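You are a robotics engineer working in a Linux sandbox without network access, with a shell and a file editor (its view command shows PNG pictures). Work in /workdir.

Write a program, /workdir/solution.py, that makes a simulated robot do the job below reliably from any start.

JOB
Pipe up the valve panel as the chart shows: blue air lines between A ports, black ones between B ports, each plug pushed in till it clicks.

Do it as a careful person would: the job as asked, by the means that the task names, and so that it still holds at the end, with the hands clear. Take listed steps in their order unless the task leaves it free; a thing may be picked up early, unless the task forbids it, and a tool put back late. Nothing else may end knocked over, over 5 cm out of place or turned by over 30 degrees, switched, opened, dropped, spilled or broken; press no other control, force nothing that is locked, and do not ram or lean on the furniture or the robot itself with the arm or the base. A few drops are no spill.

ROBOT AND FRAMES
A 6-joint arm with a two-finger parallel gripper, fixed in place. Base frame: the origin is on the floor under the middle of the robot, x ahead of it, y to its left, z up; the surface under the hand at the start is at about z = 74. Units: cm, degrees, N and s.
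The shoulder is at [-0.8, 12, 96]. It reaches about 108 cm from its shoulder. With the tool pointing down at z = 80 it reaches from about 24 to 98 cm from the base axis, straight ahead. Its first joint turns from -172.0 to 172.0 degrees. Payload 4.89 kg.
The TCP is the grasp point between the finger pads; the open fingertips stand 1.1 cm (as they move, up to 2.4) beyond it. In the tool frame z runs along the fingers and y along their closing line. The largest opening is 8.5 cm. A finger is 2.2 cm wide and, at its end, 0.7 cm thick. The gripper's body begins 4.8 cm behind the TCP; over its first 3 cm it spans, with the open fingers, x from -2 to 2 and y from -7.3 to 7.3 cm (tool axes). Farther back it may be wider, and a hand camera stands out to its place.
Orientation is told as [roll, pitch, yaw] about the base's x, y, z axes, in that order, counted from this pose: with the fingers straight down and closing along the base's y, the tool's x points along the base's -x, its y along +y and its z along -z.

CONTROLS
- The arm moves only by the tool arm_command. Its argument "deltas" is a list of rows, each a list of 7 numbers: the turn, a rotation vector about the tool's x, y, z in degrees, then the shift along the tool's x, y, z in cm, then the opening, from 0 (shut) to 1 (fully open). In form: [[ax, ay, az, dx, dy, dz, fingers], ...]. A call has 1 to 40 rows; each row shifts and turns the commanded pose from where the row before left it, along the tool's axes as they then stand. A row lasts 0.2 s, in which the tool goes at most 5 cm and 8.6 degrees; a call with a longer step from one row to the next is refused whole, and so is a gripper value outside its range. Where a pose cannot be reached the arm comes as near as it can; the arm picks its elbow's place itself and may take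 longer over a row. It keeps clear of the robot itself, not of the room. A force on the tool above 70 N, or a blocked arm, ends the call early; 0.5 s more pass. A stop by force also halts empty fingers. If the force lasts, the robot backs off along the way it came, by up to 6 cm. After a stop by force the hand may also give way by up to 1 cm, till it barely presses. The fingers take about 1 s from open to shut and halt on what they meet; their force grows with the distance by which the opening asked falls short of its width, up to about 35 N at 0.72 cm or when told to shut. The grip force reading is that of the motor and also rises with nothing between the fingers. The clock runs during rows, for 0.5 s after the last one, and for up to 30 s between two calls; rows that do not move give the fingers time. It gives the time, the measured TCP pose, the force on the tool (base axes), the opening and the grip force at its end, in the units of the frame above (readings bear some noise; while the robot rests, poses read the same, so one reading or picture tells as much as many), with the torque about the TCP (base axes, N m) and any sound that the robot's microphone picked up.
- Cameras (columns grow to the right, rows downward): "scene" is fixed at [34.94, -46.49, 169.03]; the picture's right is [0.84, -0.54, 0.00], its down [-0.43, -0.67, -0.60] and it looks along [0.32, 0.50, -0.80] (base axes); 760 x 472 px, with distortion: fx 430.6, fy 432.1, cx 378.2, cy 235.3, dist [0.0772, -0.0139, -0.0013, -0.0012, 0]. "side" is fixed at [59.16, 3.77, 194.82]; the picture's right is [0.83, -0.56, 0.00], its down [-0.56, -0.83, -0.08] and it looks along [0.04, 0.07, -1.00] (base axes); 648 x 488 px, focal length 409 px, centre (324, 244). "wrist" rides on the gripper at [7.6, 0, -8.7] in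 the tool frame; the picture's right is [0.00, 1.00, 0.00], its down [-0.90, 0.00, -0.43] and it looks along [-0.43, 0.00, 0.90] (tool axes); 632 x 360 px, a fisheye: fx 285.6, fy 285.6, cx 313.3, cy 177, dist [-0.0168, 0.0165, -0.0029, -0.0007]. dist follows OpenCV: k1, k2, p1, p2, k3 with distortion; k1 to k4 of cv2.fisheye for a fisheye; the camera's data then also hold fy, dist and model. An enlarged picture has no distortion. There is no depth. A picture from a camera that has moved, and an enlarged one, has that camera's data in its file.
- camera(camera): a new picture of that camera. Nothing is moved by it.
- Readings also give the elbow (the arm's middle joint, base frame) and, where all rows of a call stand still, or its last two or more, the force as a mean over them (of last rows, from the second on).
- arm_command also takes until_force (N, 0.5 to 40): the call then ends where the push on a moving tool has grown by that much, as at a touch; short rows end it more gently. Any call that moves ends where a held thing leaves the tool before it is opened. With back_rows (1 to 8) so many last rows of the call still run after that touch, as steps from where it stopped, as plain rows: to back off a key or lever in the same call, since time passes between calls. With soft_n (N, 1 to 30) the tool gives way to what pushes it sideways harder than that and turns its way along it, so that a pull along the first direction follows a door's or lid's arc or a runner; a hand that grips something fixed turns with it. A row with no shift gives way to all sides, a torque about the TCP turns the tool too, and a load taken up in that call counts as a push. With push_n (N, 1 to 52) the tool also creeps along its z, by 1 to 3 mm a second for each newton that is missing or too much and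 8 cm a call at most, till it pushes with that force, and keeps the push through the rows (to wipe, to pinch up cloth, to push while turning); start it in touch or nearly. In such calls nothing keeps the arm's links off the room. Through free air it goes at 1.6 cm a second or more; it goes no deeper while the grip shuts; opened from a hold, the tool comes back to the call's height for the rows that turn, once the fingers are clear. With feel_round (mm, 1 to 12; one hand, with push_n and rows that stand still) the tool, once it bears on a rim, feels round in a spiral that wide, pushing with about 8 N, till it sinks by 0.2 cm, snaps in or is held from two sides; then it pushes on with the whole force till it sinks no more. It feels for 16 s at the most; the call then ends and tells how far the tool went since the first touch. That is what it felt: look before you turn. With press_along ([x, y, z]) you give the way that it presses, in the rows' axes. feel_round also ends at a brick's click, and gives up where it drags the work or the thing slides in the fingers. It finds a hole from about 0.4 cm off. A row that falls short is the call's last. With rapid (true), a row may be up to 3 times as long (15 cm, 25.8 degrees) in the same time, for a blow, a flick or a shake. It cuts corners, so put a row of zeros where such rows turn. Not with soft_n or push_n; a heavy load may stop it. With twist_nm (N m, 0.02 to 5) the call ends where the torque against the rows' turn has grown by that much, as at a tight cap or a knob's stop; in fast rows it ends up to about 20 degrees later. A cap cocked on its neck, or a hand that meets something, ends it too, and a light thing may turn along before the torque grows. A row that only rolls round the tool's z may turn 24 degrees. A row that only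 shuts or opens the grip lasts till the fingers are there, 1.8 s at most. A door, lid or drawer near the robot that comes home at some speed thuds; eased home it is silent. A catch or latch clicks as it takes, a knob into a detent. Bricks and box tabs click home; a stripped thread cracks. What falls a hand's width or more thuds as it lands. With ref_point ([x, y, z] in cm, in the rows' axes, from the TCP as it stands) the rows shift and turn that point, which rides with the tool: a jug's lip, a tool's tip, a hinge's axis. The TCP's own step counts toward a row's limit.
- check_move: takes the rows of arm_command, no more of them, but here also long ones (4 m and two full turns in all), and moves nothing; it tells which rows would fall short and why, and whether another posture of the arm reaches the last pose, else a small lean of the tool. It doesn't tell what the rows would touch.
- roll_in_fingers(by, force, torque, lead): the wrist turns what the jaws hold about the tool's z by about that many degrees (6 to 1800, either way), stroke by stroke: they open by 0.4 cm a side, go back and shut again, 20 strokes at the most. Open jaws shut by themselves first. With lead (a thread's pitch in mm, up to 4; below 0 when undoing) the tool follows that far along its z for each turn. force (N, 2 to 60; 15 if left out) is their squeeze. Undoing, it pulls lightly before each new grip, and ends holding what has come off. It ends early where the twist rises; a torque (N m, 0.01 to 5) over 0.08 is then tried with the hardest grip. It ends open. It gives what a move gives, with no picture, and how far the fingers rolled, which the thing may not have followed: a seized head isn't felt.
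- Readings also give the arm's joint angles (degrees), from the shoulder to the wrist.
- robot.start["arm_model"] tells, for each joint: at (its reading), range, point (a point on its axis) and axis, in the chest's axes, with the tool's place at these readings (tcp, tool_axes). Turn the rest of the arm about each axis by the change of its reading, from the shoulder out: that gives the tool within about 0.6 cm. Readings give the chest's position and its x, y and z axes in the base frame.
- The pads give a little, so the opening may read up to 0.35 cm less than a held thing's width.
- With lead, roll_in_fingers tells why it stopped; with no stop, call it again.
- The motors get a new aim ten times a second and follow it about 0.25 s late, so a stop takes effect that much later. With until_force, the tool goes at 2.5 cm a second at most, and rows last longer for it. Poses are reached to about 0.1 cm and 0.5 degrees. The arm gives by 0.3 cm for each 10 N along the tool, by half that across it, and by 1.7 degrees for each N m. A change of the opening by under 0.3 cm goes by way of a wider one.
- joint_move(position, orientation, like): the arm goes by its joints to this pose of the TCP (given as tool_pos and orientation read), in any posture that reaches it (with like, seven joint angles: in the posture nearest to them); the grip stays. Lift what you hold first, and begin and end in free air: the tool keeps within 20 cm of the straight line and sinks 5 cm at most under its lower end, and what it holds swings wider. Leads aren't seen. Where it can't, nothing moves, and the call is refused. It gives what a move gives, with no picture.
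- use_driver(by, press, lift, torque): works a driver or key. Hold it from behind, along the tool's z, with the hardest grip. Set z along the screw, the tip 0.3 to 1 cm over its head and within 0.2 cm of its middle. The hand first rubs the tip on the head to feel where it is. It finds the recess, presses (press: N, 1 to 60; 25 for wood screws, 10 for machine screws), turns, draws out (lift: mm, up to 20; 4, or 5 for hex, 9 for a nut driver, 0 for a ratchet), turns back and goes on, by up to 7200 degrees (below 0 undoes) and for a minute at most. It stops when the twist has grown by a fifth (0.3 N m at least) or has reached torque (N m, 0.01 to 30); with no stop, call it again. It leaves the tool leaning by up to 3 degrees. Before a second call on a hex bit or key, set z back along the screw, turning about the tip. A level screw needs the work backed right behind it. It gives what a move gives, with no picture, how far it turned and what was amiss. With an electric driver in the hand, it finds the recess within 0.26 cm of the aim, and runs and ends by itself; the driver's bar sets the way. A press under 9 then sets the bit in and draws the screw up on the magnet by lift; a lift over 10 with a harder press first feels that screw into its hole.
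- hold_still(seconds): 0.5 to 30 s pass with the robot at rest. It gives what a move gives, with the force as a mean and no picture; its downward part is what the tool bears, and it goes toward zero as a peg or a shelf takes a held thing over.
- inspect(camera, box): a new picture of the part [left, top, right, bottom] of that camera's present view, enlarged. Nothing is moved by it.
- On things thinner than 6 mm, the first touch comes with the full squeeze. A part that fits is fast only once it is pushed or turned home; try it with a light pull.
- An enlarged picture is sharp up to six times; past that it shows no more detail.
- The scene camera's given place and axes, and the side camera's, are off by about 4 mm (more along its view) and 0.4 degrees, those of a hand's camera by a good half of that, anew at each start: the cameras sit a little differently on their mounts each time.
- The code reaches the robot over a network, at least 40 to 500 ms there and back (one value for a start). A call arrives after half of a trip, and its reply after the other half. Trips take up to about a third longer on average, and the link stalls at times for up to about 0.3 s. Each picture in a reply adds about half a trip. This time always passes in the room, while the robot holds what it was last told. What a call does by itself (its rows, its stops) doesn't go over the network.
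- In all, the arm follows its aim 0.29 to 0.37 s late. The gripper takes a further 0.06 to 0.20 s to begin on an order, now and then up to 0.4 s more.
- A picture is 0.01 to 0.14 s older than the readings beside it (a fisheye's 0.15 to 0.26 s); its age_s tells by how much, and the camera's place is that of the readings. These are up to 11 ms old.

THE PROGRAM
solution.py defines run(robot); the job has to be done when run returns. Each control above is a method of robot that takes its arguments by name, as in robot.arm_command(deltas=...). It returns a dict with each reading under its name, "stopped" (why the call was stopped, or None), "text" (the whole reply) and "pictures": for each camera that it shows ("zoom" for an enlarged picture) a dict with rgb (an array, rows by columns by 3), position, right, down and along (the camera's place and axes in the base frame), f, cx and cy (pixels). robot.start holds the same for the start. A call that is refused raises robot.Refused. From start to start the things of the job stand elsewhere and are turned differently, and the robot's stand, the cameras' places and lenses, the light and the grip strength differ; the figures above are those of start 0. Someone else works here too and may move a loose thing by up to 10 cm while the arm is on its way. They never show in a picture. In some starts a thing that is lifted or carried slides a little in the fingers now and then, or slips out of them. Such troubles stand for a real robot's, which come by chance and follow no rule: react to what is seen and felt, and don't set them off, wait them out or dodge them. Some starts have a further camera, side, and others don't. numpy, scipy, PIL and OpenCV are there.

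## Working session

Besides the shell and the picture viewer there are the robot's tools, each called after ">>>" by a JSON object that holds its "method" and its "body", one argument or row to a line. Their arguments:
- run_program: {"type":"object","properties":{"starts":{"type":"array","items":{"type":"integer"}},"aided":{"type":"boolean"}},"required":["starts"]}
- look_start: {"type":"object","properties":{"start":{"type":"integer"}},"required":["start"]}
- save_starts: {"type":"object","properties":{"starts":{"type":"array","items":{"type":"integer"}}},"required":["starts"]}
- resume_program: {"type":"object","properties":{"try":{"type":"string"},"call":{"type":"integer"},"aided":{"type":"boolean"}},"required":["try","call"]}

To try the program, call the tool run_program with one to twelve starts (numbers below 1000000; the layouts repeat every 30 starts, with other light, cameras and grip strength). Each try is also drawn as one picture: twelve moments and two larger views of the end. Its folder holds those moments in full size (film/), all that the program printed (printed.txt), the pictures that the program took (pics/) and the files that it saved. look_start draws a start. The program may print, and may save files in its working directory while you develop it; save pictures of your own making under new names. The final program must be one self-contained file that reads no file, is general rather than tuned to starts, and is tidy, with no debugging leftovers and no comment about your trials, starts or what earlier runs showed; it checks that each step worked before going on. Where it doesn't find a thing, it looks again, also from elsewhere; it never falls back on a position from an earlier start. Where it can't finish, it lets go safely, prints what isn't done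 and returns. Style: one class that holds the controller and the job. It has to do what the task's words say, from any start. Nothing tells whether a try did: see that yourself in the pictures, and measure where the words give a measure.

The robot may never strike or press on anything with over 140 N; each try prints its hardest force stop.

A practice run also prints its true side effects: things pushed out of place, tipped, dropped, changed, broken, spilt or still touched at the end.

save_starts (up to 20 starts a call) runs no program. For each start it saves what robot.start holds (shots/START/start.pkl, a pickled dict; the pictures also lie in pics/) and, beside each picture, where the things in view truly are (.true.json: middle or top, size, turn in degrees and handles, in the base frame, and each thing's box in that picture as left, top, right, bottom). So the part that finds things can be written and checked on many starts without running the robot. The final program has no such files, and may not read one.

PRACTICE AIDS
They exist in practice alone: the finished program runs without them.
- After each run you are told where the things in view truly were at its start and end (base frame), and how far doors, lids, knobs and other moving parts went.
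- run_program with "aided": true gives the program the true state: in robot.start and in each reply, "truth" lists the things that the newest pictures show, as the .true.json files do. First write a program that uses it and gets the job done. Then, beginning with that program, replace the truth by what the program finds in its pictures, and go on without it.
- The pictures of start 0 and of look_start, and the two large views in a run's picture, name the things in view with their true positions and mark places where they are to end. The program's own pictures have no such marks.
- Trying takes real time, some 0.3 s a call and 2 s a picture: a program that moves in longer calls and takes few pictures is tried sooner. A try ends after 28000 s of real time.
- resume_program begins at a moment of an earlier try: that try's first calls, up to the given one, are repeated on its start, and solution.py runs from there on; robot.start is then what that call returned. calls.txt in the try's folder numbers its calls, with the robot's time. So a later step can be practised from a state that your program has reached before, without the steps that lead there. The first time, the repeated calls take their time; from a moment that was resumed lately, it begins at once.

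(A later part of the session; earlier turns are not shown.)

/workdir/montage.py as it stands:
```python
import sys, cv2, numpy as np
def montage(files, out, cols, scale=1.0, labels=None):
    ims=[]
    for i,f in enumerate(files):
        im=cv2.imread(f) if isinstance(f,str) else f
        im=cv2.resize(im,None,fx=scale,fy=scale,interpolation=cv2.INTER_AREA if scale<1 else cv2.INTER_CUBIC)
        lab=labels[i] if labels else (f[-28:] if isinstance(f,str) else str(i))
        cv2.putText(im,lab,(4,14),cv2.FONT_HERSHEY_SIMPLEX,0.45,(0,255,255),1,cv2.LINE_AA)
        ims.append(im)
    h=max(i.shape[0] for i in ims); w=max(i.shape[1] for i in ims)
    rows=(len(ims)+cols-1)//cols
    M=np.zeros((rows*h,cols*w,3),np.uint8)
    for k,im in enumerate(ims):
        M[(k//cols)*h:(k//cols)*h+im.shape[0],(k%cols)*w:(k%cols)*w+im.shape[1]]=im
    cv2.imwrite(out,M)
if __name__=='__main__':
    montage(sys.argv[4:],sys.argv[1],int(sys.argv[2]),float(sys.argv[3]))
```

View /workdir/tmp/m2.png

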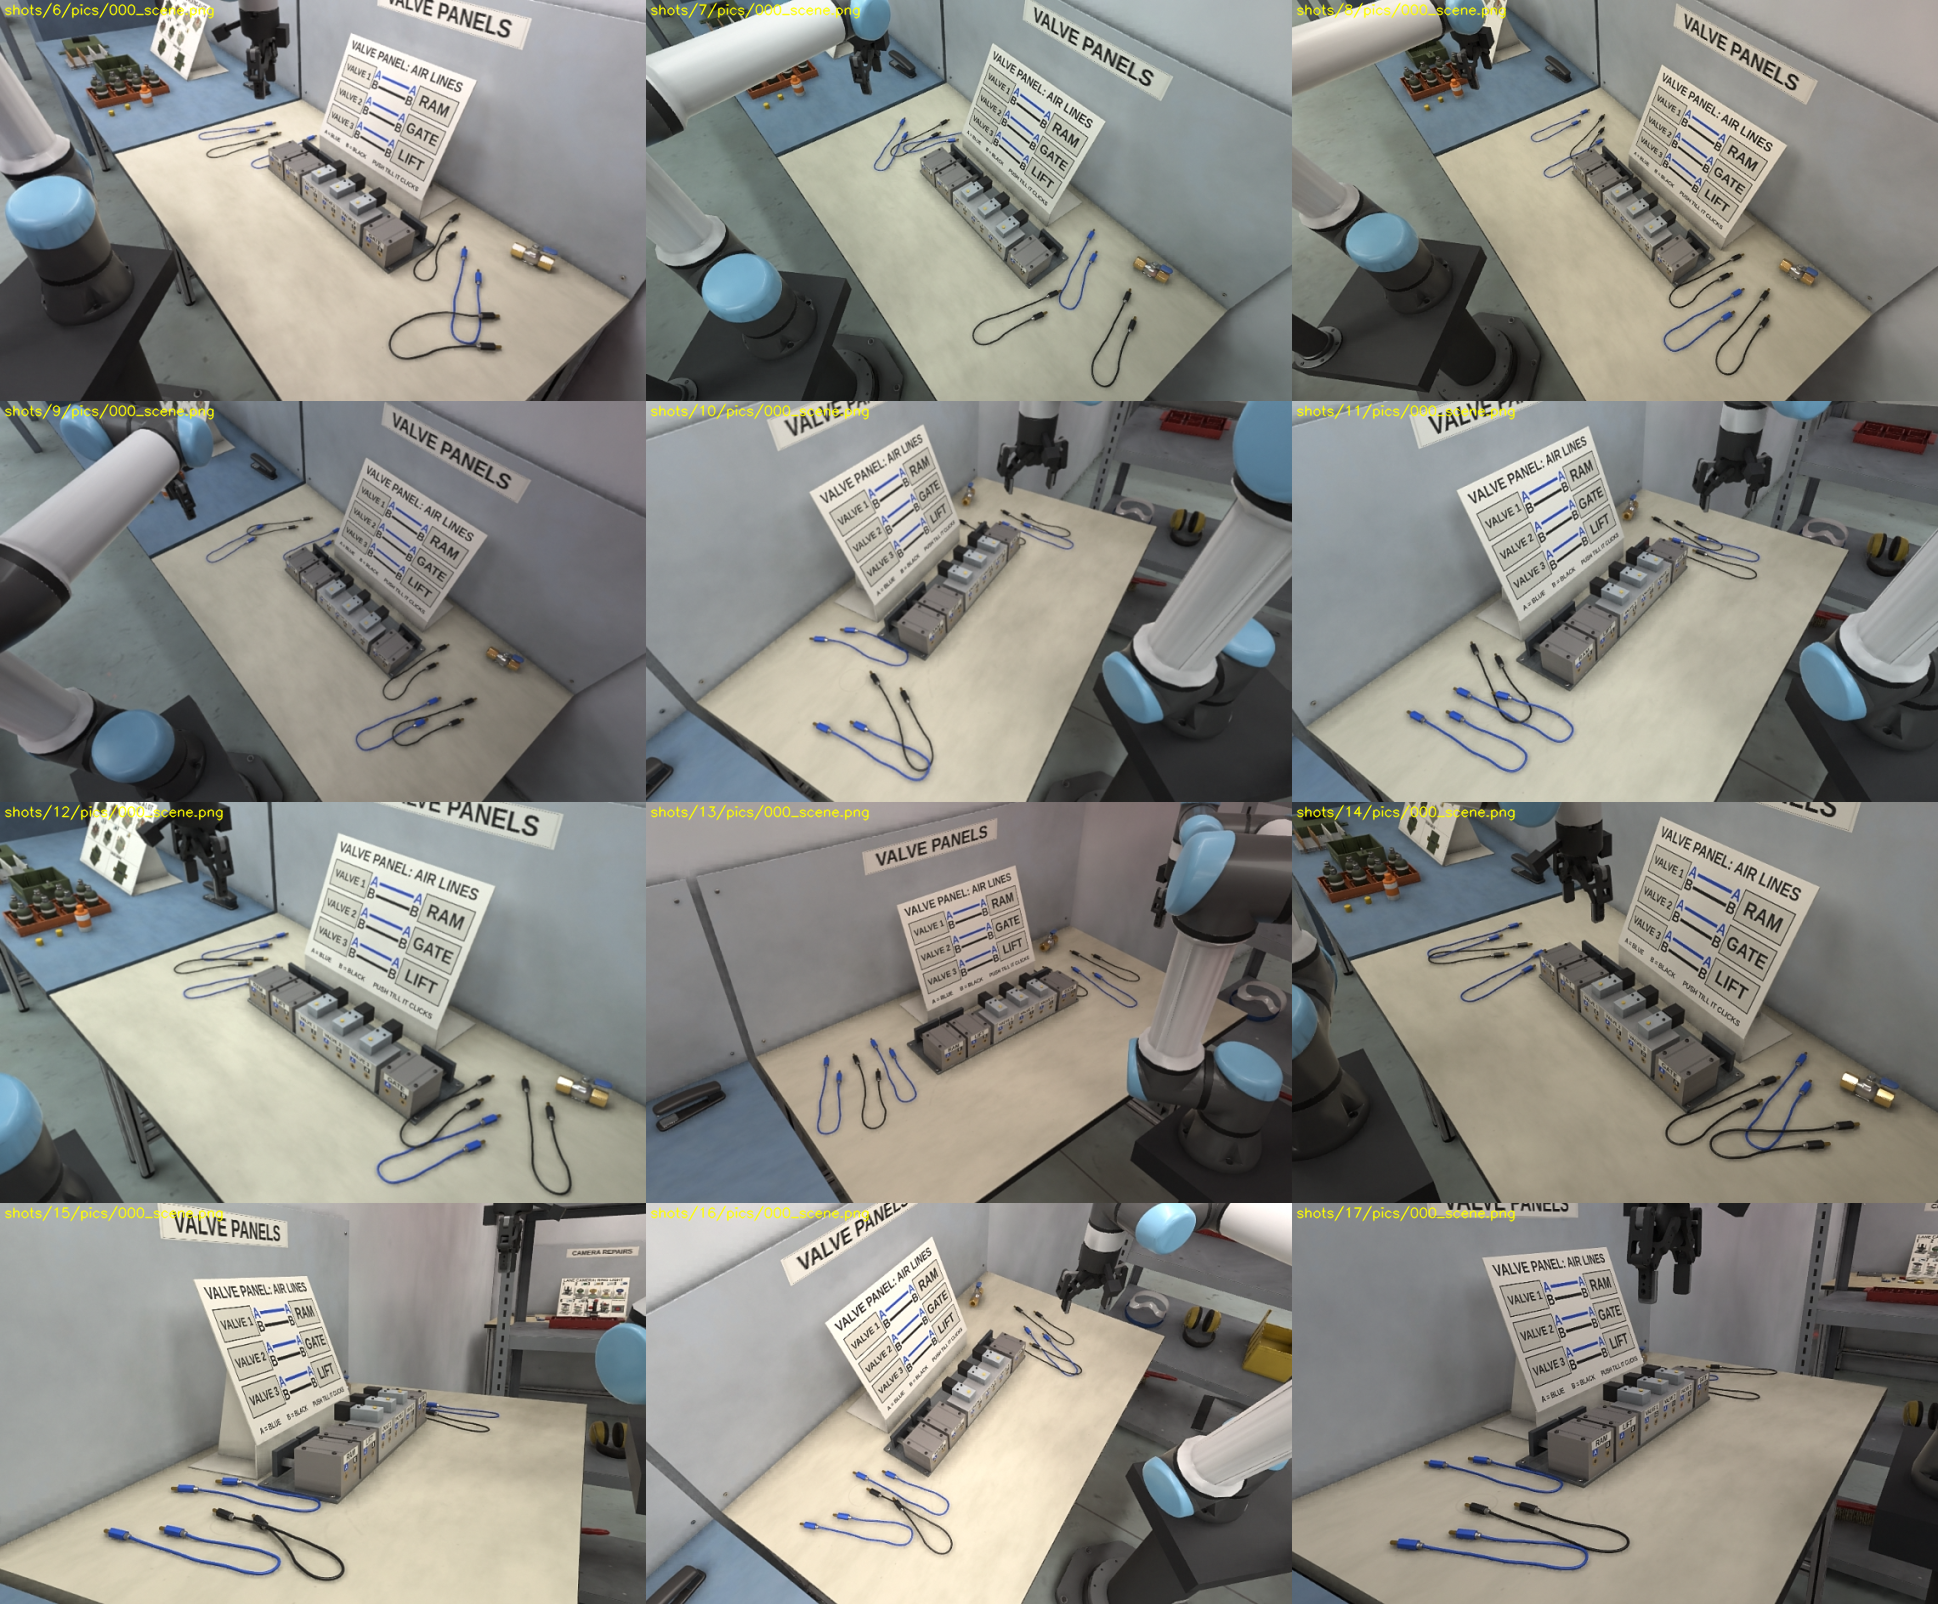

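View /workdir/tmp/m3.png

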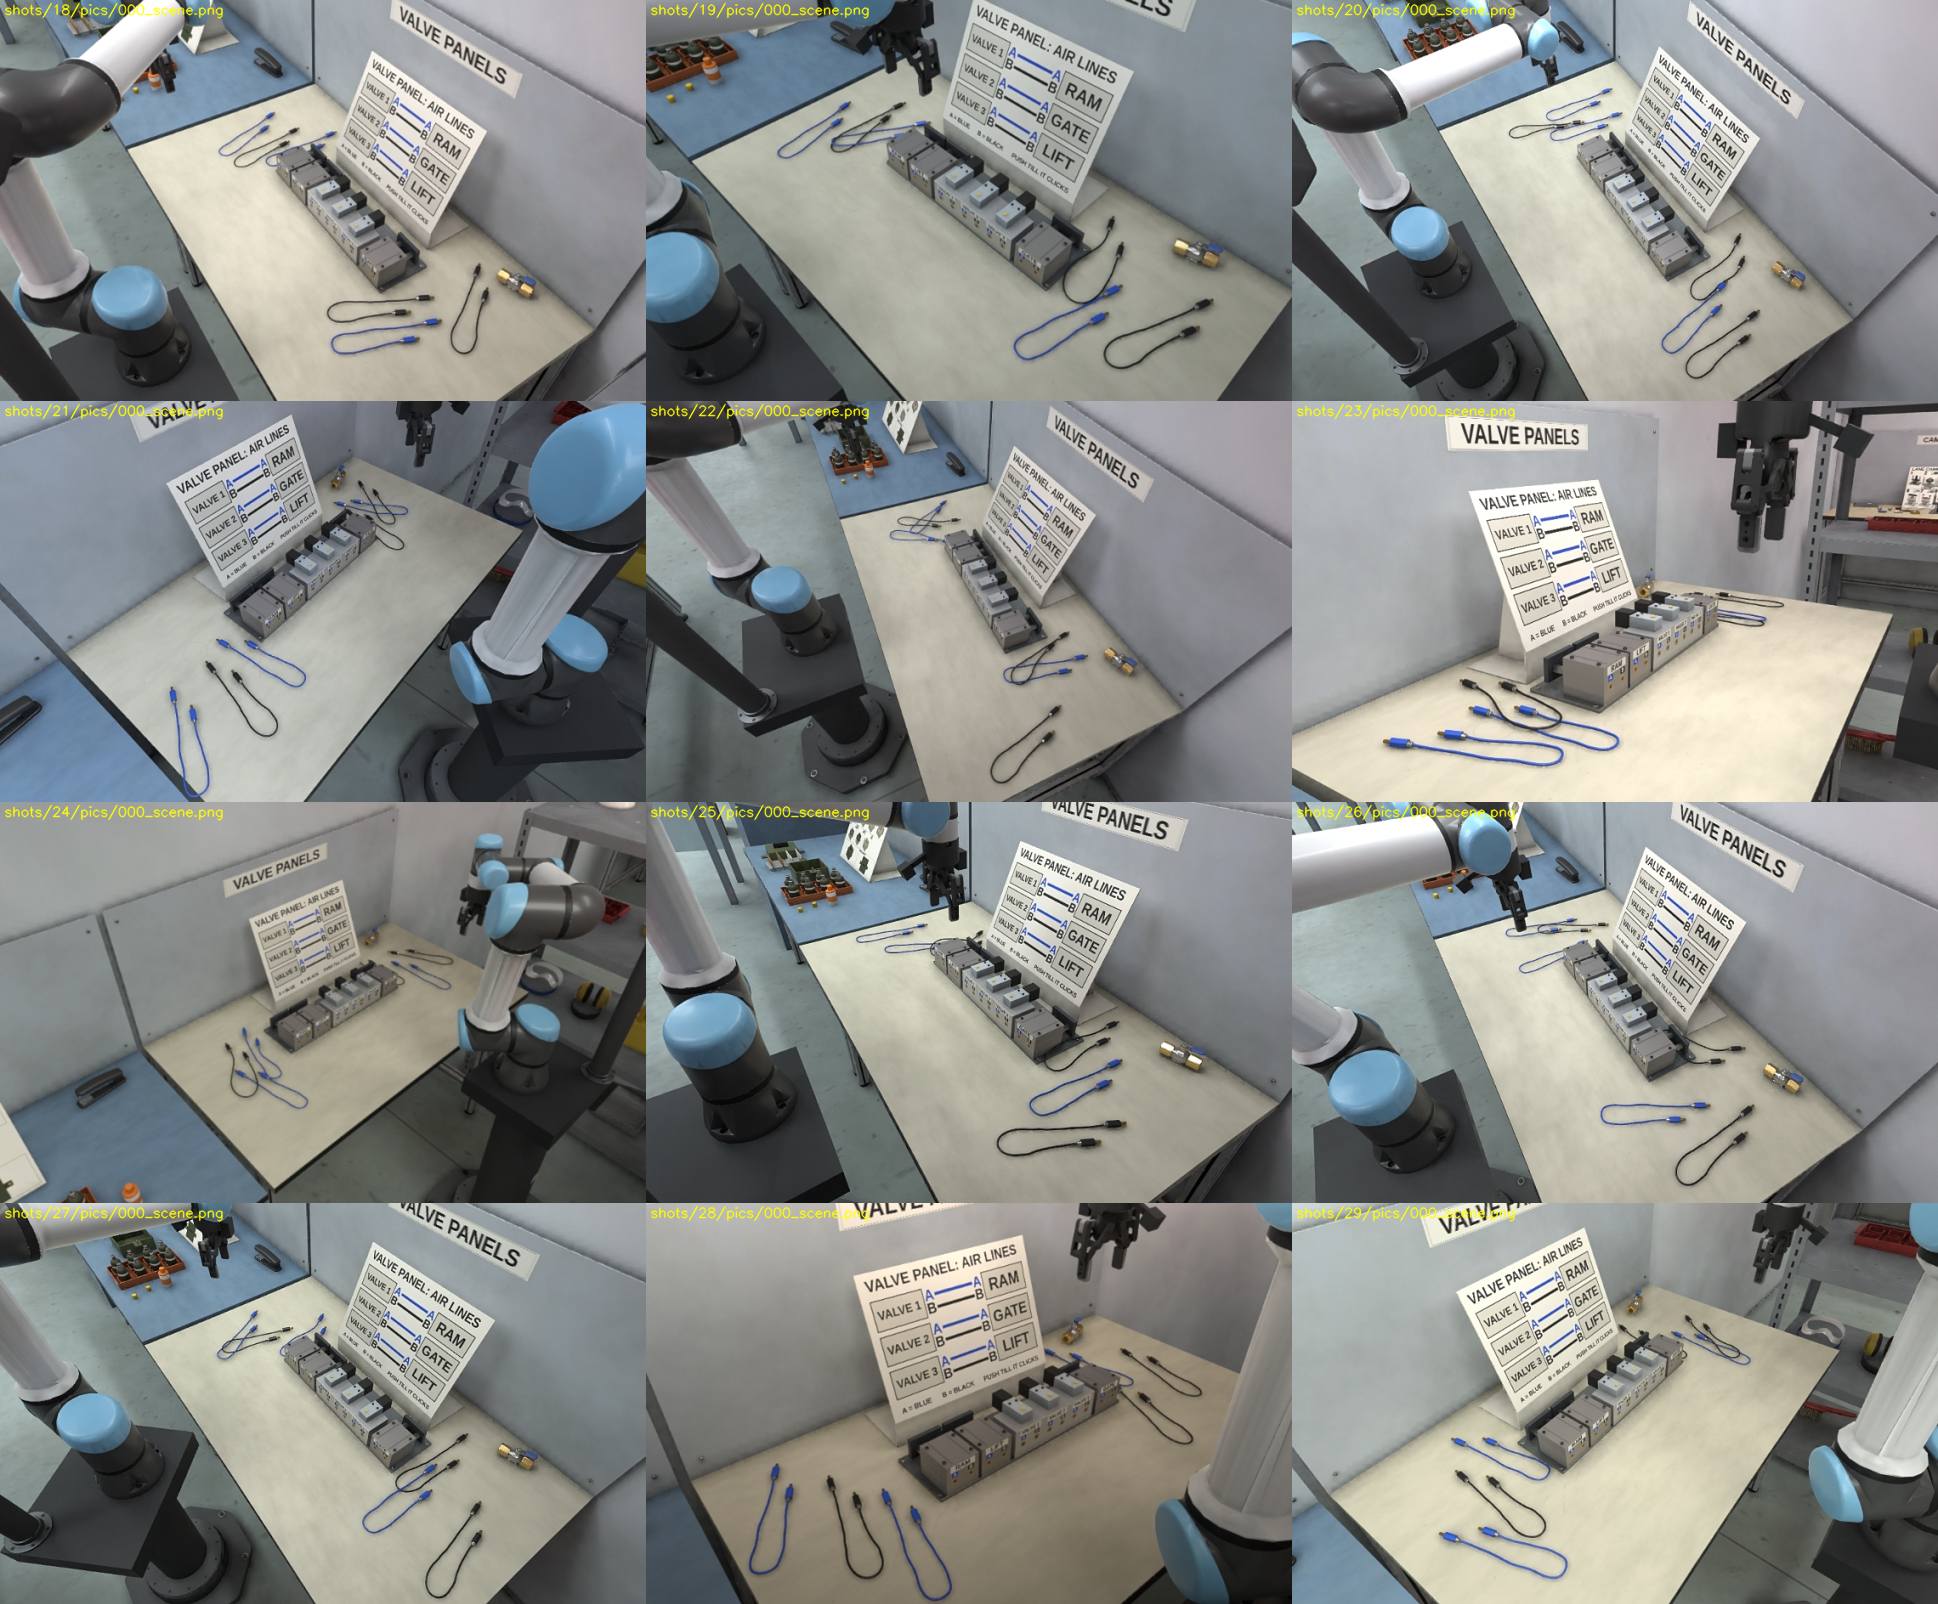

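```bash
cd /workdir; cat > lib.py <<'E'
import numpy as np, cv2, time, pickle
from scipy.spatial.transform import Rotation as Rot
R0=np.diag([-1.,1.,-1.])
def rot_of(o): return Rot.from_euler('xyz',o,degrees=True).as_matrix()@R0
class Arm:
    def __init__(s,robot):
        s.r=robot; s.last=robot.start
        s.p=np.array(robot.start['tool_pos'],float); s.R=rot_of(robot.start['orientation']); s.g=1.0
    def rows(s,p,R,step=4.5,ang=8.0,g=None):
        g=s.g if g is None else g
        rv=Rot.from_matrix(s.R.T@R).as_rotvec()
        n=max(1,int(np.ceil(max(np.linalg.norm(p-s.p)/step,np.degrees(np.linalg.norm(rv))/ang))))
        out=[];Rc=s.R.copy()
        for i in range(n):
            d=Rc.T@((p-s.p)/n)
            out.append([*np.degrees(rv/n),*d,g]); Rc=Rc@Rot.from_rotvec(rv/n).as_matrix()
        return [[float(x) for x in r] for r in out]
    def go(s,p,R=None,step=4.5,ang=8.0,g=None,**kw):
        p=np.array(p,float); R=s.R if R is None else R
        rows=s.rows(p,R,step,ang,g)
        if g is not None: s.g=g
        for i in range(0,len(rows),40):
            s.last=s.r.arm_command(deltas=rows[i:i+40],**kw)
        s.p=p; s.R=R
        if s.last['stopped']:
            s.p=np.array(s.last['tool_pos'],float); s.R=rot_of(s.last['orientation'])
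        return s.last
E
cat lib.py > solution.py; cat >> solution.py <<'E'
def run(robot):
    a=Arm(robot)
    out={}
    def shot(n,cam='wrist',box=None):
        r=robot.camera(camera=cam) if box is None else robot.inspect(camera=cam,box=box)
        out[n]=r; print(n,r['text'],list(r['pictures']))
    print(a.go([55,10,105],rot_of([0,0,0]))['text'], list(a.last['pictures']))
    shot('a')
    print(a.go([60,10,90],rot_of([0,0,0]))['text'])
    shot('b')
    print(a.go([58,10,88],rot_of([0,-30,0]))['text'])
    shot('c')
    shot('cz','wrist',[200,80,430,210])
    shot('s','scene',[300,140,500,340])
    print(a.go([62,10,81],rot_of([0,0,0]))['text'])
    shot('d')
    shot('dz','wrist',[200,180,430,310])
    shot('s2','scene',[200,100,450,350])
    print(a.go([62,10,95],rot_of([0,0,0]))['text'])
    print(a.go([63.4,58.2,85],rot_of([0,0,-26]))['text'])
    shot('e')
    shot('ez','wrist',[250,130,380,260])
    pickle.dump(out,open('out.pkl','wb'))
E
```

```text
(no output)
```

>>> {"method": "run_program", "body": {
  "starts": [0],
  "aided": true
}}

```text
start 0: the program ran to its end; ended at 17 s after 16 calls; force stops 0; side effects: none; picture: runs/003_start0/film.png
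truly, at the start (base frame, cm): blue air line middle [56.8, 63.8, 74.2]; blue air plug middle [70.8, 58.5, 74.6], turned -116.0 degrees; blue air plug middle [63.4, 58.2, 74.6], turned -116.0 degrees; black air line middle [66.7, 47.2, 74.2]; black air plug middle [80.7, 52.5, 74.6], turned -75.0 degrees; black air plug middle [75.4, 47.4, 74.6], turned -75.0 degrees; blue air line middle [78.9, 42.5, 74.2]; blue air plug middle [93.7, 45.1, 74.6], turned -85.0 degrees; blue air plug middle [87.5, 41.1, 74.6], turned -85.0 degrees; black air line middle [71.5, -18.8, 74.2]; black air plug middle [85.9, -22.6, 74.6], turned -124.0 degrees; black air plug middle [78.5, -22.0, 74.6], turned -124.0 degrees; blue air line middle [69.5, -27.0, 74.2]; blue air plug middle [84.5, -27.3, 74.6], turned -97.0 degrees; blue air plug middle [77.6, -30.1, 74.6], turned -97.0 degrees; black air line middle [61.0, -34.2, 74.2]
truly, at the end (base frame, cm): blue air line middle [56.8, 63.8, 74.2]; blue air plug middle [70.8, 58.5, 74.6], turned -116.0 degrees; blue air plug middle [63.4, 58.2, 74.6], turned -116.0 degrees; black air line middle [66.7, 47.2, 74.2]; black air plug middle [80.7, 52.5, 74.6], turned -75.0 degrees; black air plug middle [75.4, 47.4, 74.6], turned -75.0 degrees; blue air line middle [78.9, 42.5, 74.2]; blue air plug middle [93.7, 45.1, 74.6], turned -85.0 degrees; blue air plug middle [87.5, 41.1, 74.6], turned -85.0 degrees; black air line middle [71.5, -18.8, 74.2]; black air plug middle [85.9, -22.6, 74.6], turned -124.0 degrees; black air plug middle [78.5, -22.0, 74.6], turned -124.0 degrees; blue air line middle [69.5, -27.0, 74.2]; blue air plug middle [84.5, -27.3, 74.6], turned -97.0 degrees; blue air plug middle [77.6, -30.1, 74.6], turned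 -97.0 degrees; black air line middle [61.0, -34.2, 74.2]
 0.02, 96.0]
chest axes: [[1.0, -0.0001, 0.0], [0.0001, 1.0, 0.0], [0.0, 0.0, 1.0]] []
a taken ['wrist']
time: 4.4
tool_pos: [59.98, 10.0, 89.85]
orientation: [0.0, 0.2, 0.0]
force: [-0.3, -0.7, 0.3]
torque: [-0.01, 0.01, 0.03]
gripper_width: 8.51
grasp_force: 0.0
joint angles: [-3.6, 15.6, 0.0, 110.0, 125.5, 90.0, -3.6]
elbow: [17.65, -0.18, 136.8]
joints allow a turn about the tool's z of: [170.0, -170.0]
chest position: [0.01, 0.02, 96.0]
chest axes: [[1.0, 0.0, -0.0001], [0.0, 1.0, 0.0], [0.0001, 0.0, 1.0]]
b taken ['wrist']
time: 6.5
tool_pos: [57.97, 10.02, 87.99]
orientation: [0.1, -29.9, 0.0]
force: [0.4, 0.0, -1.3]
torque: [0.0, -0.02, -0.01]
gripper_width: 8.51
grasp_force: 0.0
joint angles: [-4.9, 13.1, 0.0, 135.2, 178.2, 87.5, -4.3]
elbow: [15.69, -0.25, 137.5]
joints allow a turn about the tool's z of: [180.0, -170.0]
chest position: [0.0, 0.02, 96.0]
chest axes: [[1.0, 0.0, 0.0], [0.0, 1.0, 0.0], [0.0, 0.0, 1.0]]
c taken ['wrist']
cz 2.48 times; it has an f, cx and cy of its own ['zoom']
s 2.38 times; it has an f, cx and cy of its own ['zoom']
time: 9.4
tool_pos: [62.17, 10.03, 81.05]
orientation: [0.1, 0.1, 0.0]
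force: [-0.6, 0.3, 1.0]
torque: [0.01, 0.02, -0.01]
gripper_width: 8.51
grasp_force: 0.0
joint angles: [-3.5, 26.4, 0.0, 110.8, 137.1, 89.9, -3.5]
elbow: [25.0, -0.46, 133.77]
joints allow a turn about the tool's z of: [170.0, -170.0]
chest position: [0.01, 0.02, 96.0]
chest axes: [[1.0, 0.0, 0.0], [0.0, 1.0, 0.0], [0.0, 0.0, 1.0]]
d taken ['wrist']
dz 2.38 times; it has an f, cx and cy of its own ['zoom']
s2 1.91 times; it has an f, cx and cy of its own ['zoom']
time: 12.3
tool_pos: [62.01, 10.04, 95.12]
orientation: [0.1, 0.0, 0.0]
force: [0.1, 0.1, 0.3]
torque: [-0.02, -0.01, 0.0]
gripper_width: 8.51
grasp_force: 0.0
joint angles: [-3.5, 14.2, 0.0, 103.0, 117.2, 89.9, -3.5]
elbow: [16.33, 0.08, 137.28]
joints allow a turn about the tool's z of: [170.0, -170.0]
chest position: [0.0, 0.02, 96.0]
chest axes: [[1.0, 0.0, 0.0], [0.0, 1.0, 0.0], [0.0, 0.0, 1.0]]
time: 16.3
tool_pos: [63.21, 58.19, 85.12]
orientation: [0.2, 0.3, -25.9]
force: [-0.5, -0.2, 0.7]
torque: [-0.03, 0.0, 0.03]
gripper_width: 8.51
grasp_force: 0.0
joint angles: [35.9, 51.9, 0.0, 57.4, 109.3, 89.7, 61.9]
elbow: [32.64, 20.22, 121.76]
joints allow a turn about the tool's z of: [110.0, -230.0]
chest position: [0.0, 0.02, 96.0]
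chest axes: [[1.0, 0.0, 0.0], [0.0, 1.0, 0.0], [0.0, 0.0, 1.0]]
e taken ['wrist']
ez 4.63 times; it has an f, cx and cy of its own ['zoom']
```

```bash
cd /workdir; ls -R runs/003_start0 | head -60; cat runs/003_start0/calls.txt; python3 montage.py tmp/m.png 2 1.3 runs/003_start0/pics/*.png
```

```text
runs/003_start0:
calls.txt
film
film.png
out.pkl
pics
printed.txt
solution.py

runs/003_start0/film:
00_0s.png
01_0s.png
02_7s.png
03_7s.png
04_7s.png
05_7s.png
06_12s.png
07_12s.png
08_12s.png
09_12s.png
10_17s.png
11_17s.png

runs/003_start0/pics:
000_scene.json
000_scene.png
000_side.json
000_side.png
000_wrist.json
000_wrist.png
002_wrist.json
002_wrist.png
004_wrist.json
004_wrist.png
007_wrist.json
007_wrist.png
008_zoom.json
008_zoom.png
009_zoom.json
009_zoom.png
011_wrist.json
011_wrist.png
012_zoom.json
012_zoom.png
013_zoom.json
013_zoom.png
017_wrist.json
017_wrist.png
018_zoom.json
018_zoom.png
1 2.3 s arm_command
2 2.5 s camera
3 4.4 s arm_command
4 4.6 s camera
5 6.5 s arm_command
6 6.8 s camera
7 7.2 s inspect
8 7.5 s inspect
9 9.4 s arm_command
10 9.7 s camera
11 10.0 s inspect
12 10.4 s inspect
13 12.3 s arm_command
14 16.3 s arm_command
15 16.6 s camera
16 17.0 s inspect
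```

View /workdir/tmp/m.png

```text
read_image /workdir/tmp/m.png failed: ret.returncode=1, ret.stderr=b'convert: the picture is 1976x5754 pixels; each side may be at most 4096\n'
```

```bash
cd /workdir; P=runs/003_start0/pics; python3 montage.py tmp/m.png 2 1.25 $P/002_wrist.png $P/004_wrist.png $P/007_wrist.png $P/008_zoom.png $P/011_wrist.png $P/012_zoom.png $P/017_wrist.png $P/018_zoom.png; cat $P/008_zoom.json
```

```text
{"position": [47.12, 9.96, 91.65], "right": [0.001, 1.0, -0.0008], "down": [0.5653, 0.0001, 0.8249], "along": [0.8249, -0.0013, -0.5653], "f": 707.9, "cx": 310.5, "cy": 405.5, "age_s": 0.224}
```

View /workdir/tmp/m.png

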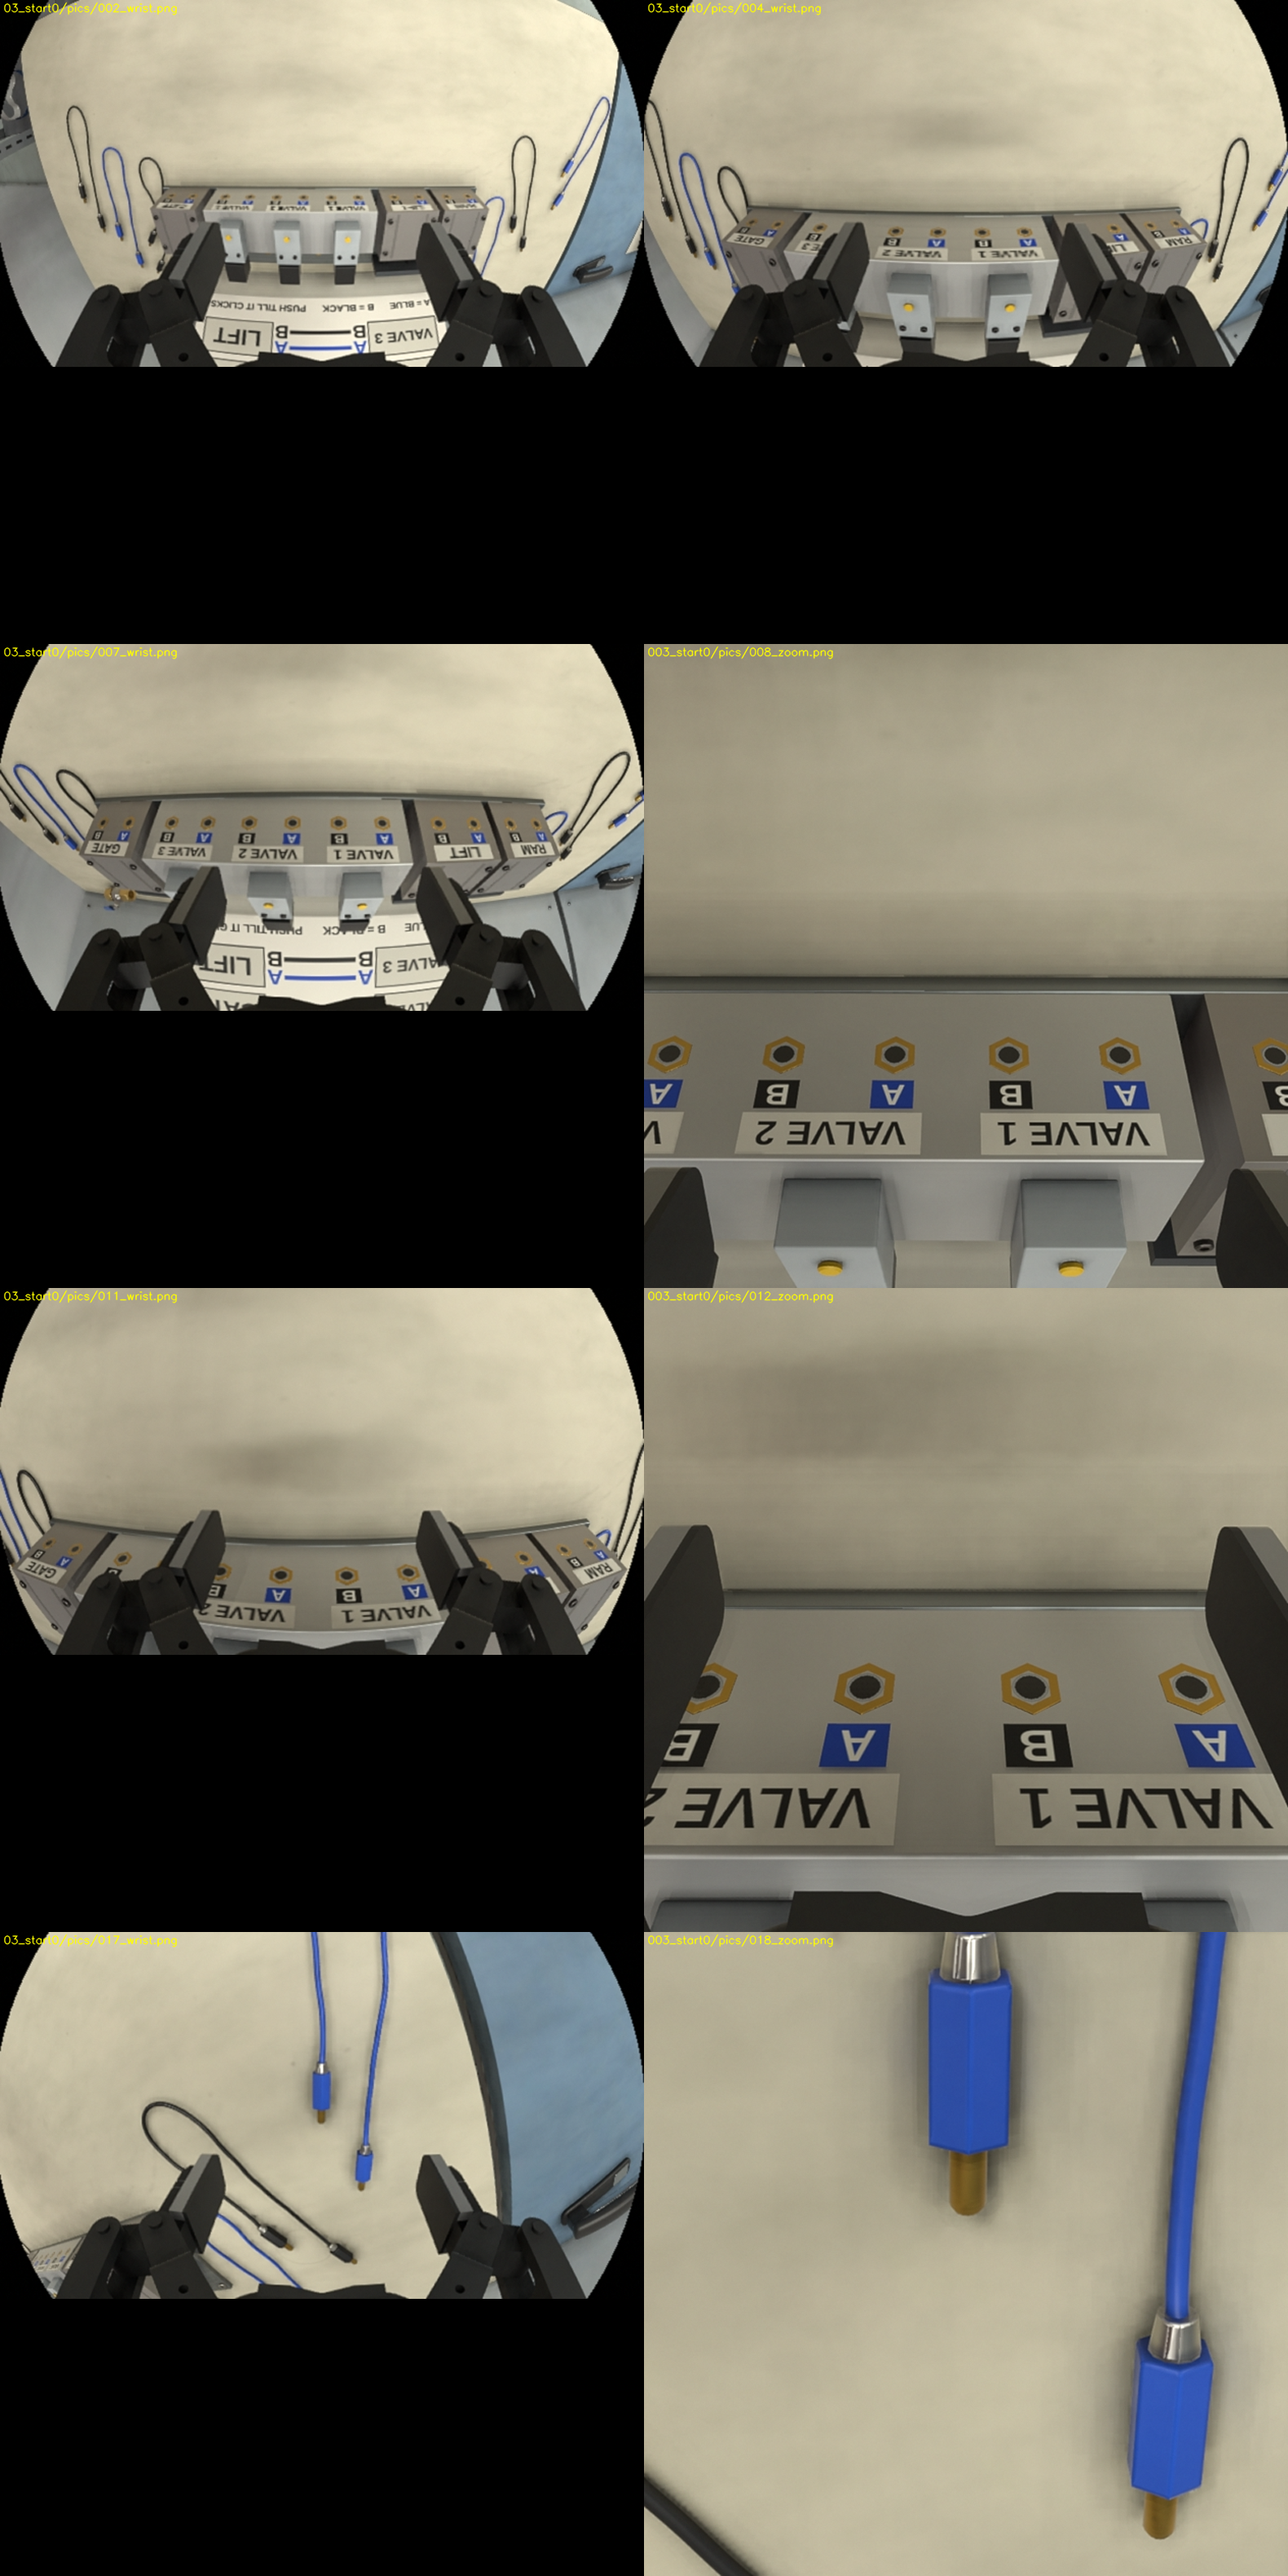

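```bash
cd /workdir; cat > cam.py <<'E'
import numpy as np, cv2, json
class View:
    def __init__(s,p):
        s.rgb=p['rgb']; s.c=np.array(p['position'],float)
        M=np.array([p['right'],p['down'],p['along']],float)
        u,_,v=np.linalg.svd(M); s.M=u@v
        s.f=np.array([p['f'],p.get('fy',p['f'])],float); s.pp=np.array([p['cx'],p['cy']],float)
        s.model=p.get('model'); s.k=np.array(p.get('dist',[0]*5),float)
    def project(s,P):
        q=(np.asarray(P,float)-s.c)@s.M.T
        x,y,z=q[...,0],q[...,1],q[...,2]
        if s.model=='fisheye':
            r=np.hypot(x,y)+1e-12; t=np.arctan2(r,z); t2=t*t; k=s.k
            d=t*(1+t2*(k[0]+t2*(k[1]+t2*(k[2]+t2*k[3]))))/r
            u,v=x*d,y*d
        else:
            u,v=x/z,y/z
            if s.model:
                k=s.k; r2=u*u+v*v; g=1+r2*(k[0]+r2*(k[1]+r2*k[4]))
                u,v=u*g+2*k[2]*u*v+k[3]*(r2+2*u*u), v*g+k[2]*(r2+2*v*v)+2*k[3]*u*v
        return np.stack([u,v],-1)*s.f+s.pp
    def ray(s,px):
        n=(np.asarray(px,float)-s.pp)/s.f
        if s.model=='fisheye':
            d=np.linalg.norm(n,axis=-1)+1e-12; t=d.copy(); k=s.k
            for _ in range(8):
                t2=t*t; t=d/(1+t2*(k[0]+t2*(k[1]+t2*(k[2]+t2*k[3]))))
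            q=np.concatenate([n*(np.sin(t)/d)[...,None],np.cos(t)[...,None]],-1)
        else:
            if s.model:
                n=cv2.undistortPoints(n.reshape(-1,1,2),np.eye(3),s.k).reshape(n.shape)
            q=np.concatenate([n,np.ones(n.shape[:-1]+(1,))],-1); q/=np.linalg.norm(q,axis=-1,keepdims=True)
        return q@s.M
    def onz(s,px,z):
        r=s.ray(px); return s.c+r*((z-s.c[2])/r[...,2])[...,None]
def load(fn):
    p=json.load(open(fn[:-4]+'.json')); p['rgb']=cv2.imread(fn)[...,::-1].copy(); return View(p)
def tri(vs,pxs):
    A=np.zeros((3,3));b=np.zeros(3)
    for v,p in zip(vs,pxs):
        r=v.ray(p); Q=np.eye(3)-np.outer(r,r); A+=Q; b+=Q@v.c
    return np.linalg.solve(A,b)
E
cat > t1.py <<'E'
from cam import *
P='runs/003_start0/pics/'
for n in ['002_wrist','004_wrist','007_wrist','008_zoom','011_wrist','012_zoom']:
    v=load(P+n+'.png'); im=v.rgb.astype(float)
    m=((im[...,0]-im[...,2])/(im[...,0]+10)>0.45).astype(np.uint8)
    cs,h=cv2.findContours(m,cv2.RETR_EXTERNAL,cv2.CHAIN_APPROX_NONE)
    print(n,v.rgb.shape)
    out=[]
    for c in cs:
        c=cv2.convexHull(c)
        if cv2.contourArea(c)>8:
            M=cv2.moments(c); px=np.array([M['m10'],M['m01']])/M['m00']; r=v.ray(px)
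            out.append((px.round(1),(v.c+r*(float(__import__('sys').argv[1])-v.c[0])/r[0]).round(2),M['m00']))
    for o in sorted(out,key=lambda o:o[0][0]): print('  ',*o)
E
python3 t1.py 65.5
```

```text
002_wrist (360, 632, 3)
   [281.  234.5] [65.5   6.47 90.04] 10.0
   [340.5 234.9] [65.5  12.59 90.11] 9.5
004_wrist (360, 632, 3)
   [259.2 301.1] [65.5   6.78 87.82] 40.0
   [358.9 301.8] [65.5  12.53 87.84] 40.0
007_wrist (360, 632, 3)
   [106.  243.9] [65.5  -7.05 85.72] 26.5
   [124.7 245.7] [65.5  -4.94 85.65] 88.5
   [200.1 178.5] [65.5   0.62 79.23] 12.5
   [208.8 174.1] [65.5   1.31 78.79] 9.5
   [244.3 175.4] [65.5   4.42 78.93] 110.5
   [262.9 256.5] [65.5   6.53 85.6 ] 16.5
   [286.9 175.6] [65.5   7.86 78.95] 119.0
   [325.8 175.9] [65.5  10.91 78.98] 9.5
   [334.8 176.8] [65.5  11.62 79.06] 57.5
   [355. 257.] [65.5  12.75 85.61] 21.0
   [375.7 178.1] [65.5  14.87 79.18] 49.5
   [429.5 175.8] [65.5  19.58 78.96] 105.5
   [467.  179.7] [65.5  23.19 79.36] 12.0
008_zoom (632, 632, 3)
   [ 24.9 402.3] [65.5   0.91 78.93] 1034.0
   [136.8 402.6] [65.5   4.45 78.94] 1018.0
   [182.1 612. ] [65.5   6.57 85.62] 261.5
   [245.8 403. ] [65.5   7.89 78.96] 1009.5
   [357.7 403.3] [65.5  11.42 78.97] 1010.0
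   [418.9 612.6] [65.5  12.78 85.64] 252.0
   [466.6 403.6] [65.5  14.85 78.98] 1018.0
   [616.  403.9] [65.5  19.56 78.99] 895.5
011_wrist (360, 632, 3)
   [114.1 268.8] [65.5  -2.05 79.84] 10.0
   [125.1 264.3] [65.5  -1.46 79.3 ] 25.5
   [218.9 278.6] [65.5   4.94 79.53] 144.5
   [275.4 281.6] [65.5   8.   79.52] 257.5
   [339.8 282. ] [65.5  11.29 79.54] 264.5
   [400.3 279.3] [65.5  14.49 79.58] 233.5
   [478.8 271.4] [65.5  19.38 79.67] 20.5
   [513.  265.1] [65.5  22.09 79.63] 108.5
012_zoom (632, 632, 3)
   [ 65.8 392.7] [65.5   4.95 79.54] 1466.5
   [216.4 392.7] [65.5   8.02 79.56] 2083.5
   [378.8 392.9] [65.5  11.32 79.57] 2079.5
   [536.8 393.1] [65.5  14.53 79.59] 2086.0
```

```bash
cd /workdir; cat > t2.py <<'E'
from cam import *
import pickle
from montage import montage
ims=[]
for i in range(30):
    s=pickle.load(open(f'shots/{i}/start.pkl','rb'))
    v=View(s['pictures']['side'])
    sc=2.6
    X,Y=np.meshgrid(np.arange(110,10,-1/sc),np.arange(90,-90,-1/sc),indexing='ij')
    px=v.project(np.stack([X,Y,np.full_like(X,74.5)],-1)).astype(np.float32)
    ims.append(cv2.remap(v.rgb[...,::-1],px[...,0],px[...,1],cv2.INTER_LINEAR))
montage(ims,'tmp/m.png',4,1.0)
E
python3 t2.py
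```

```text
(no output)
```

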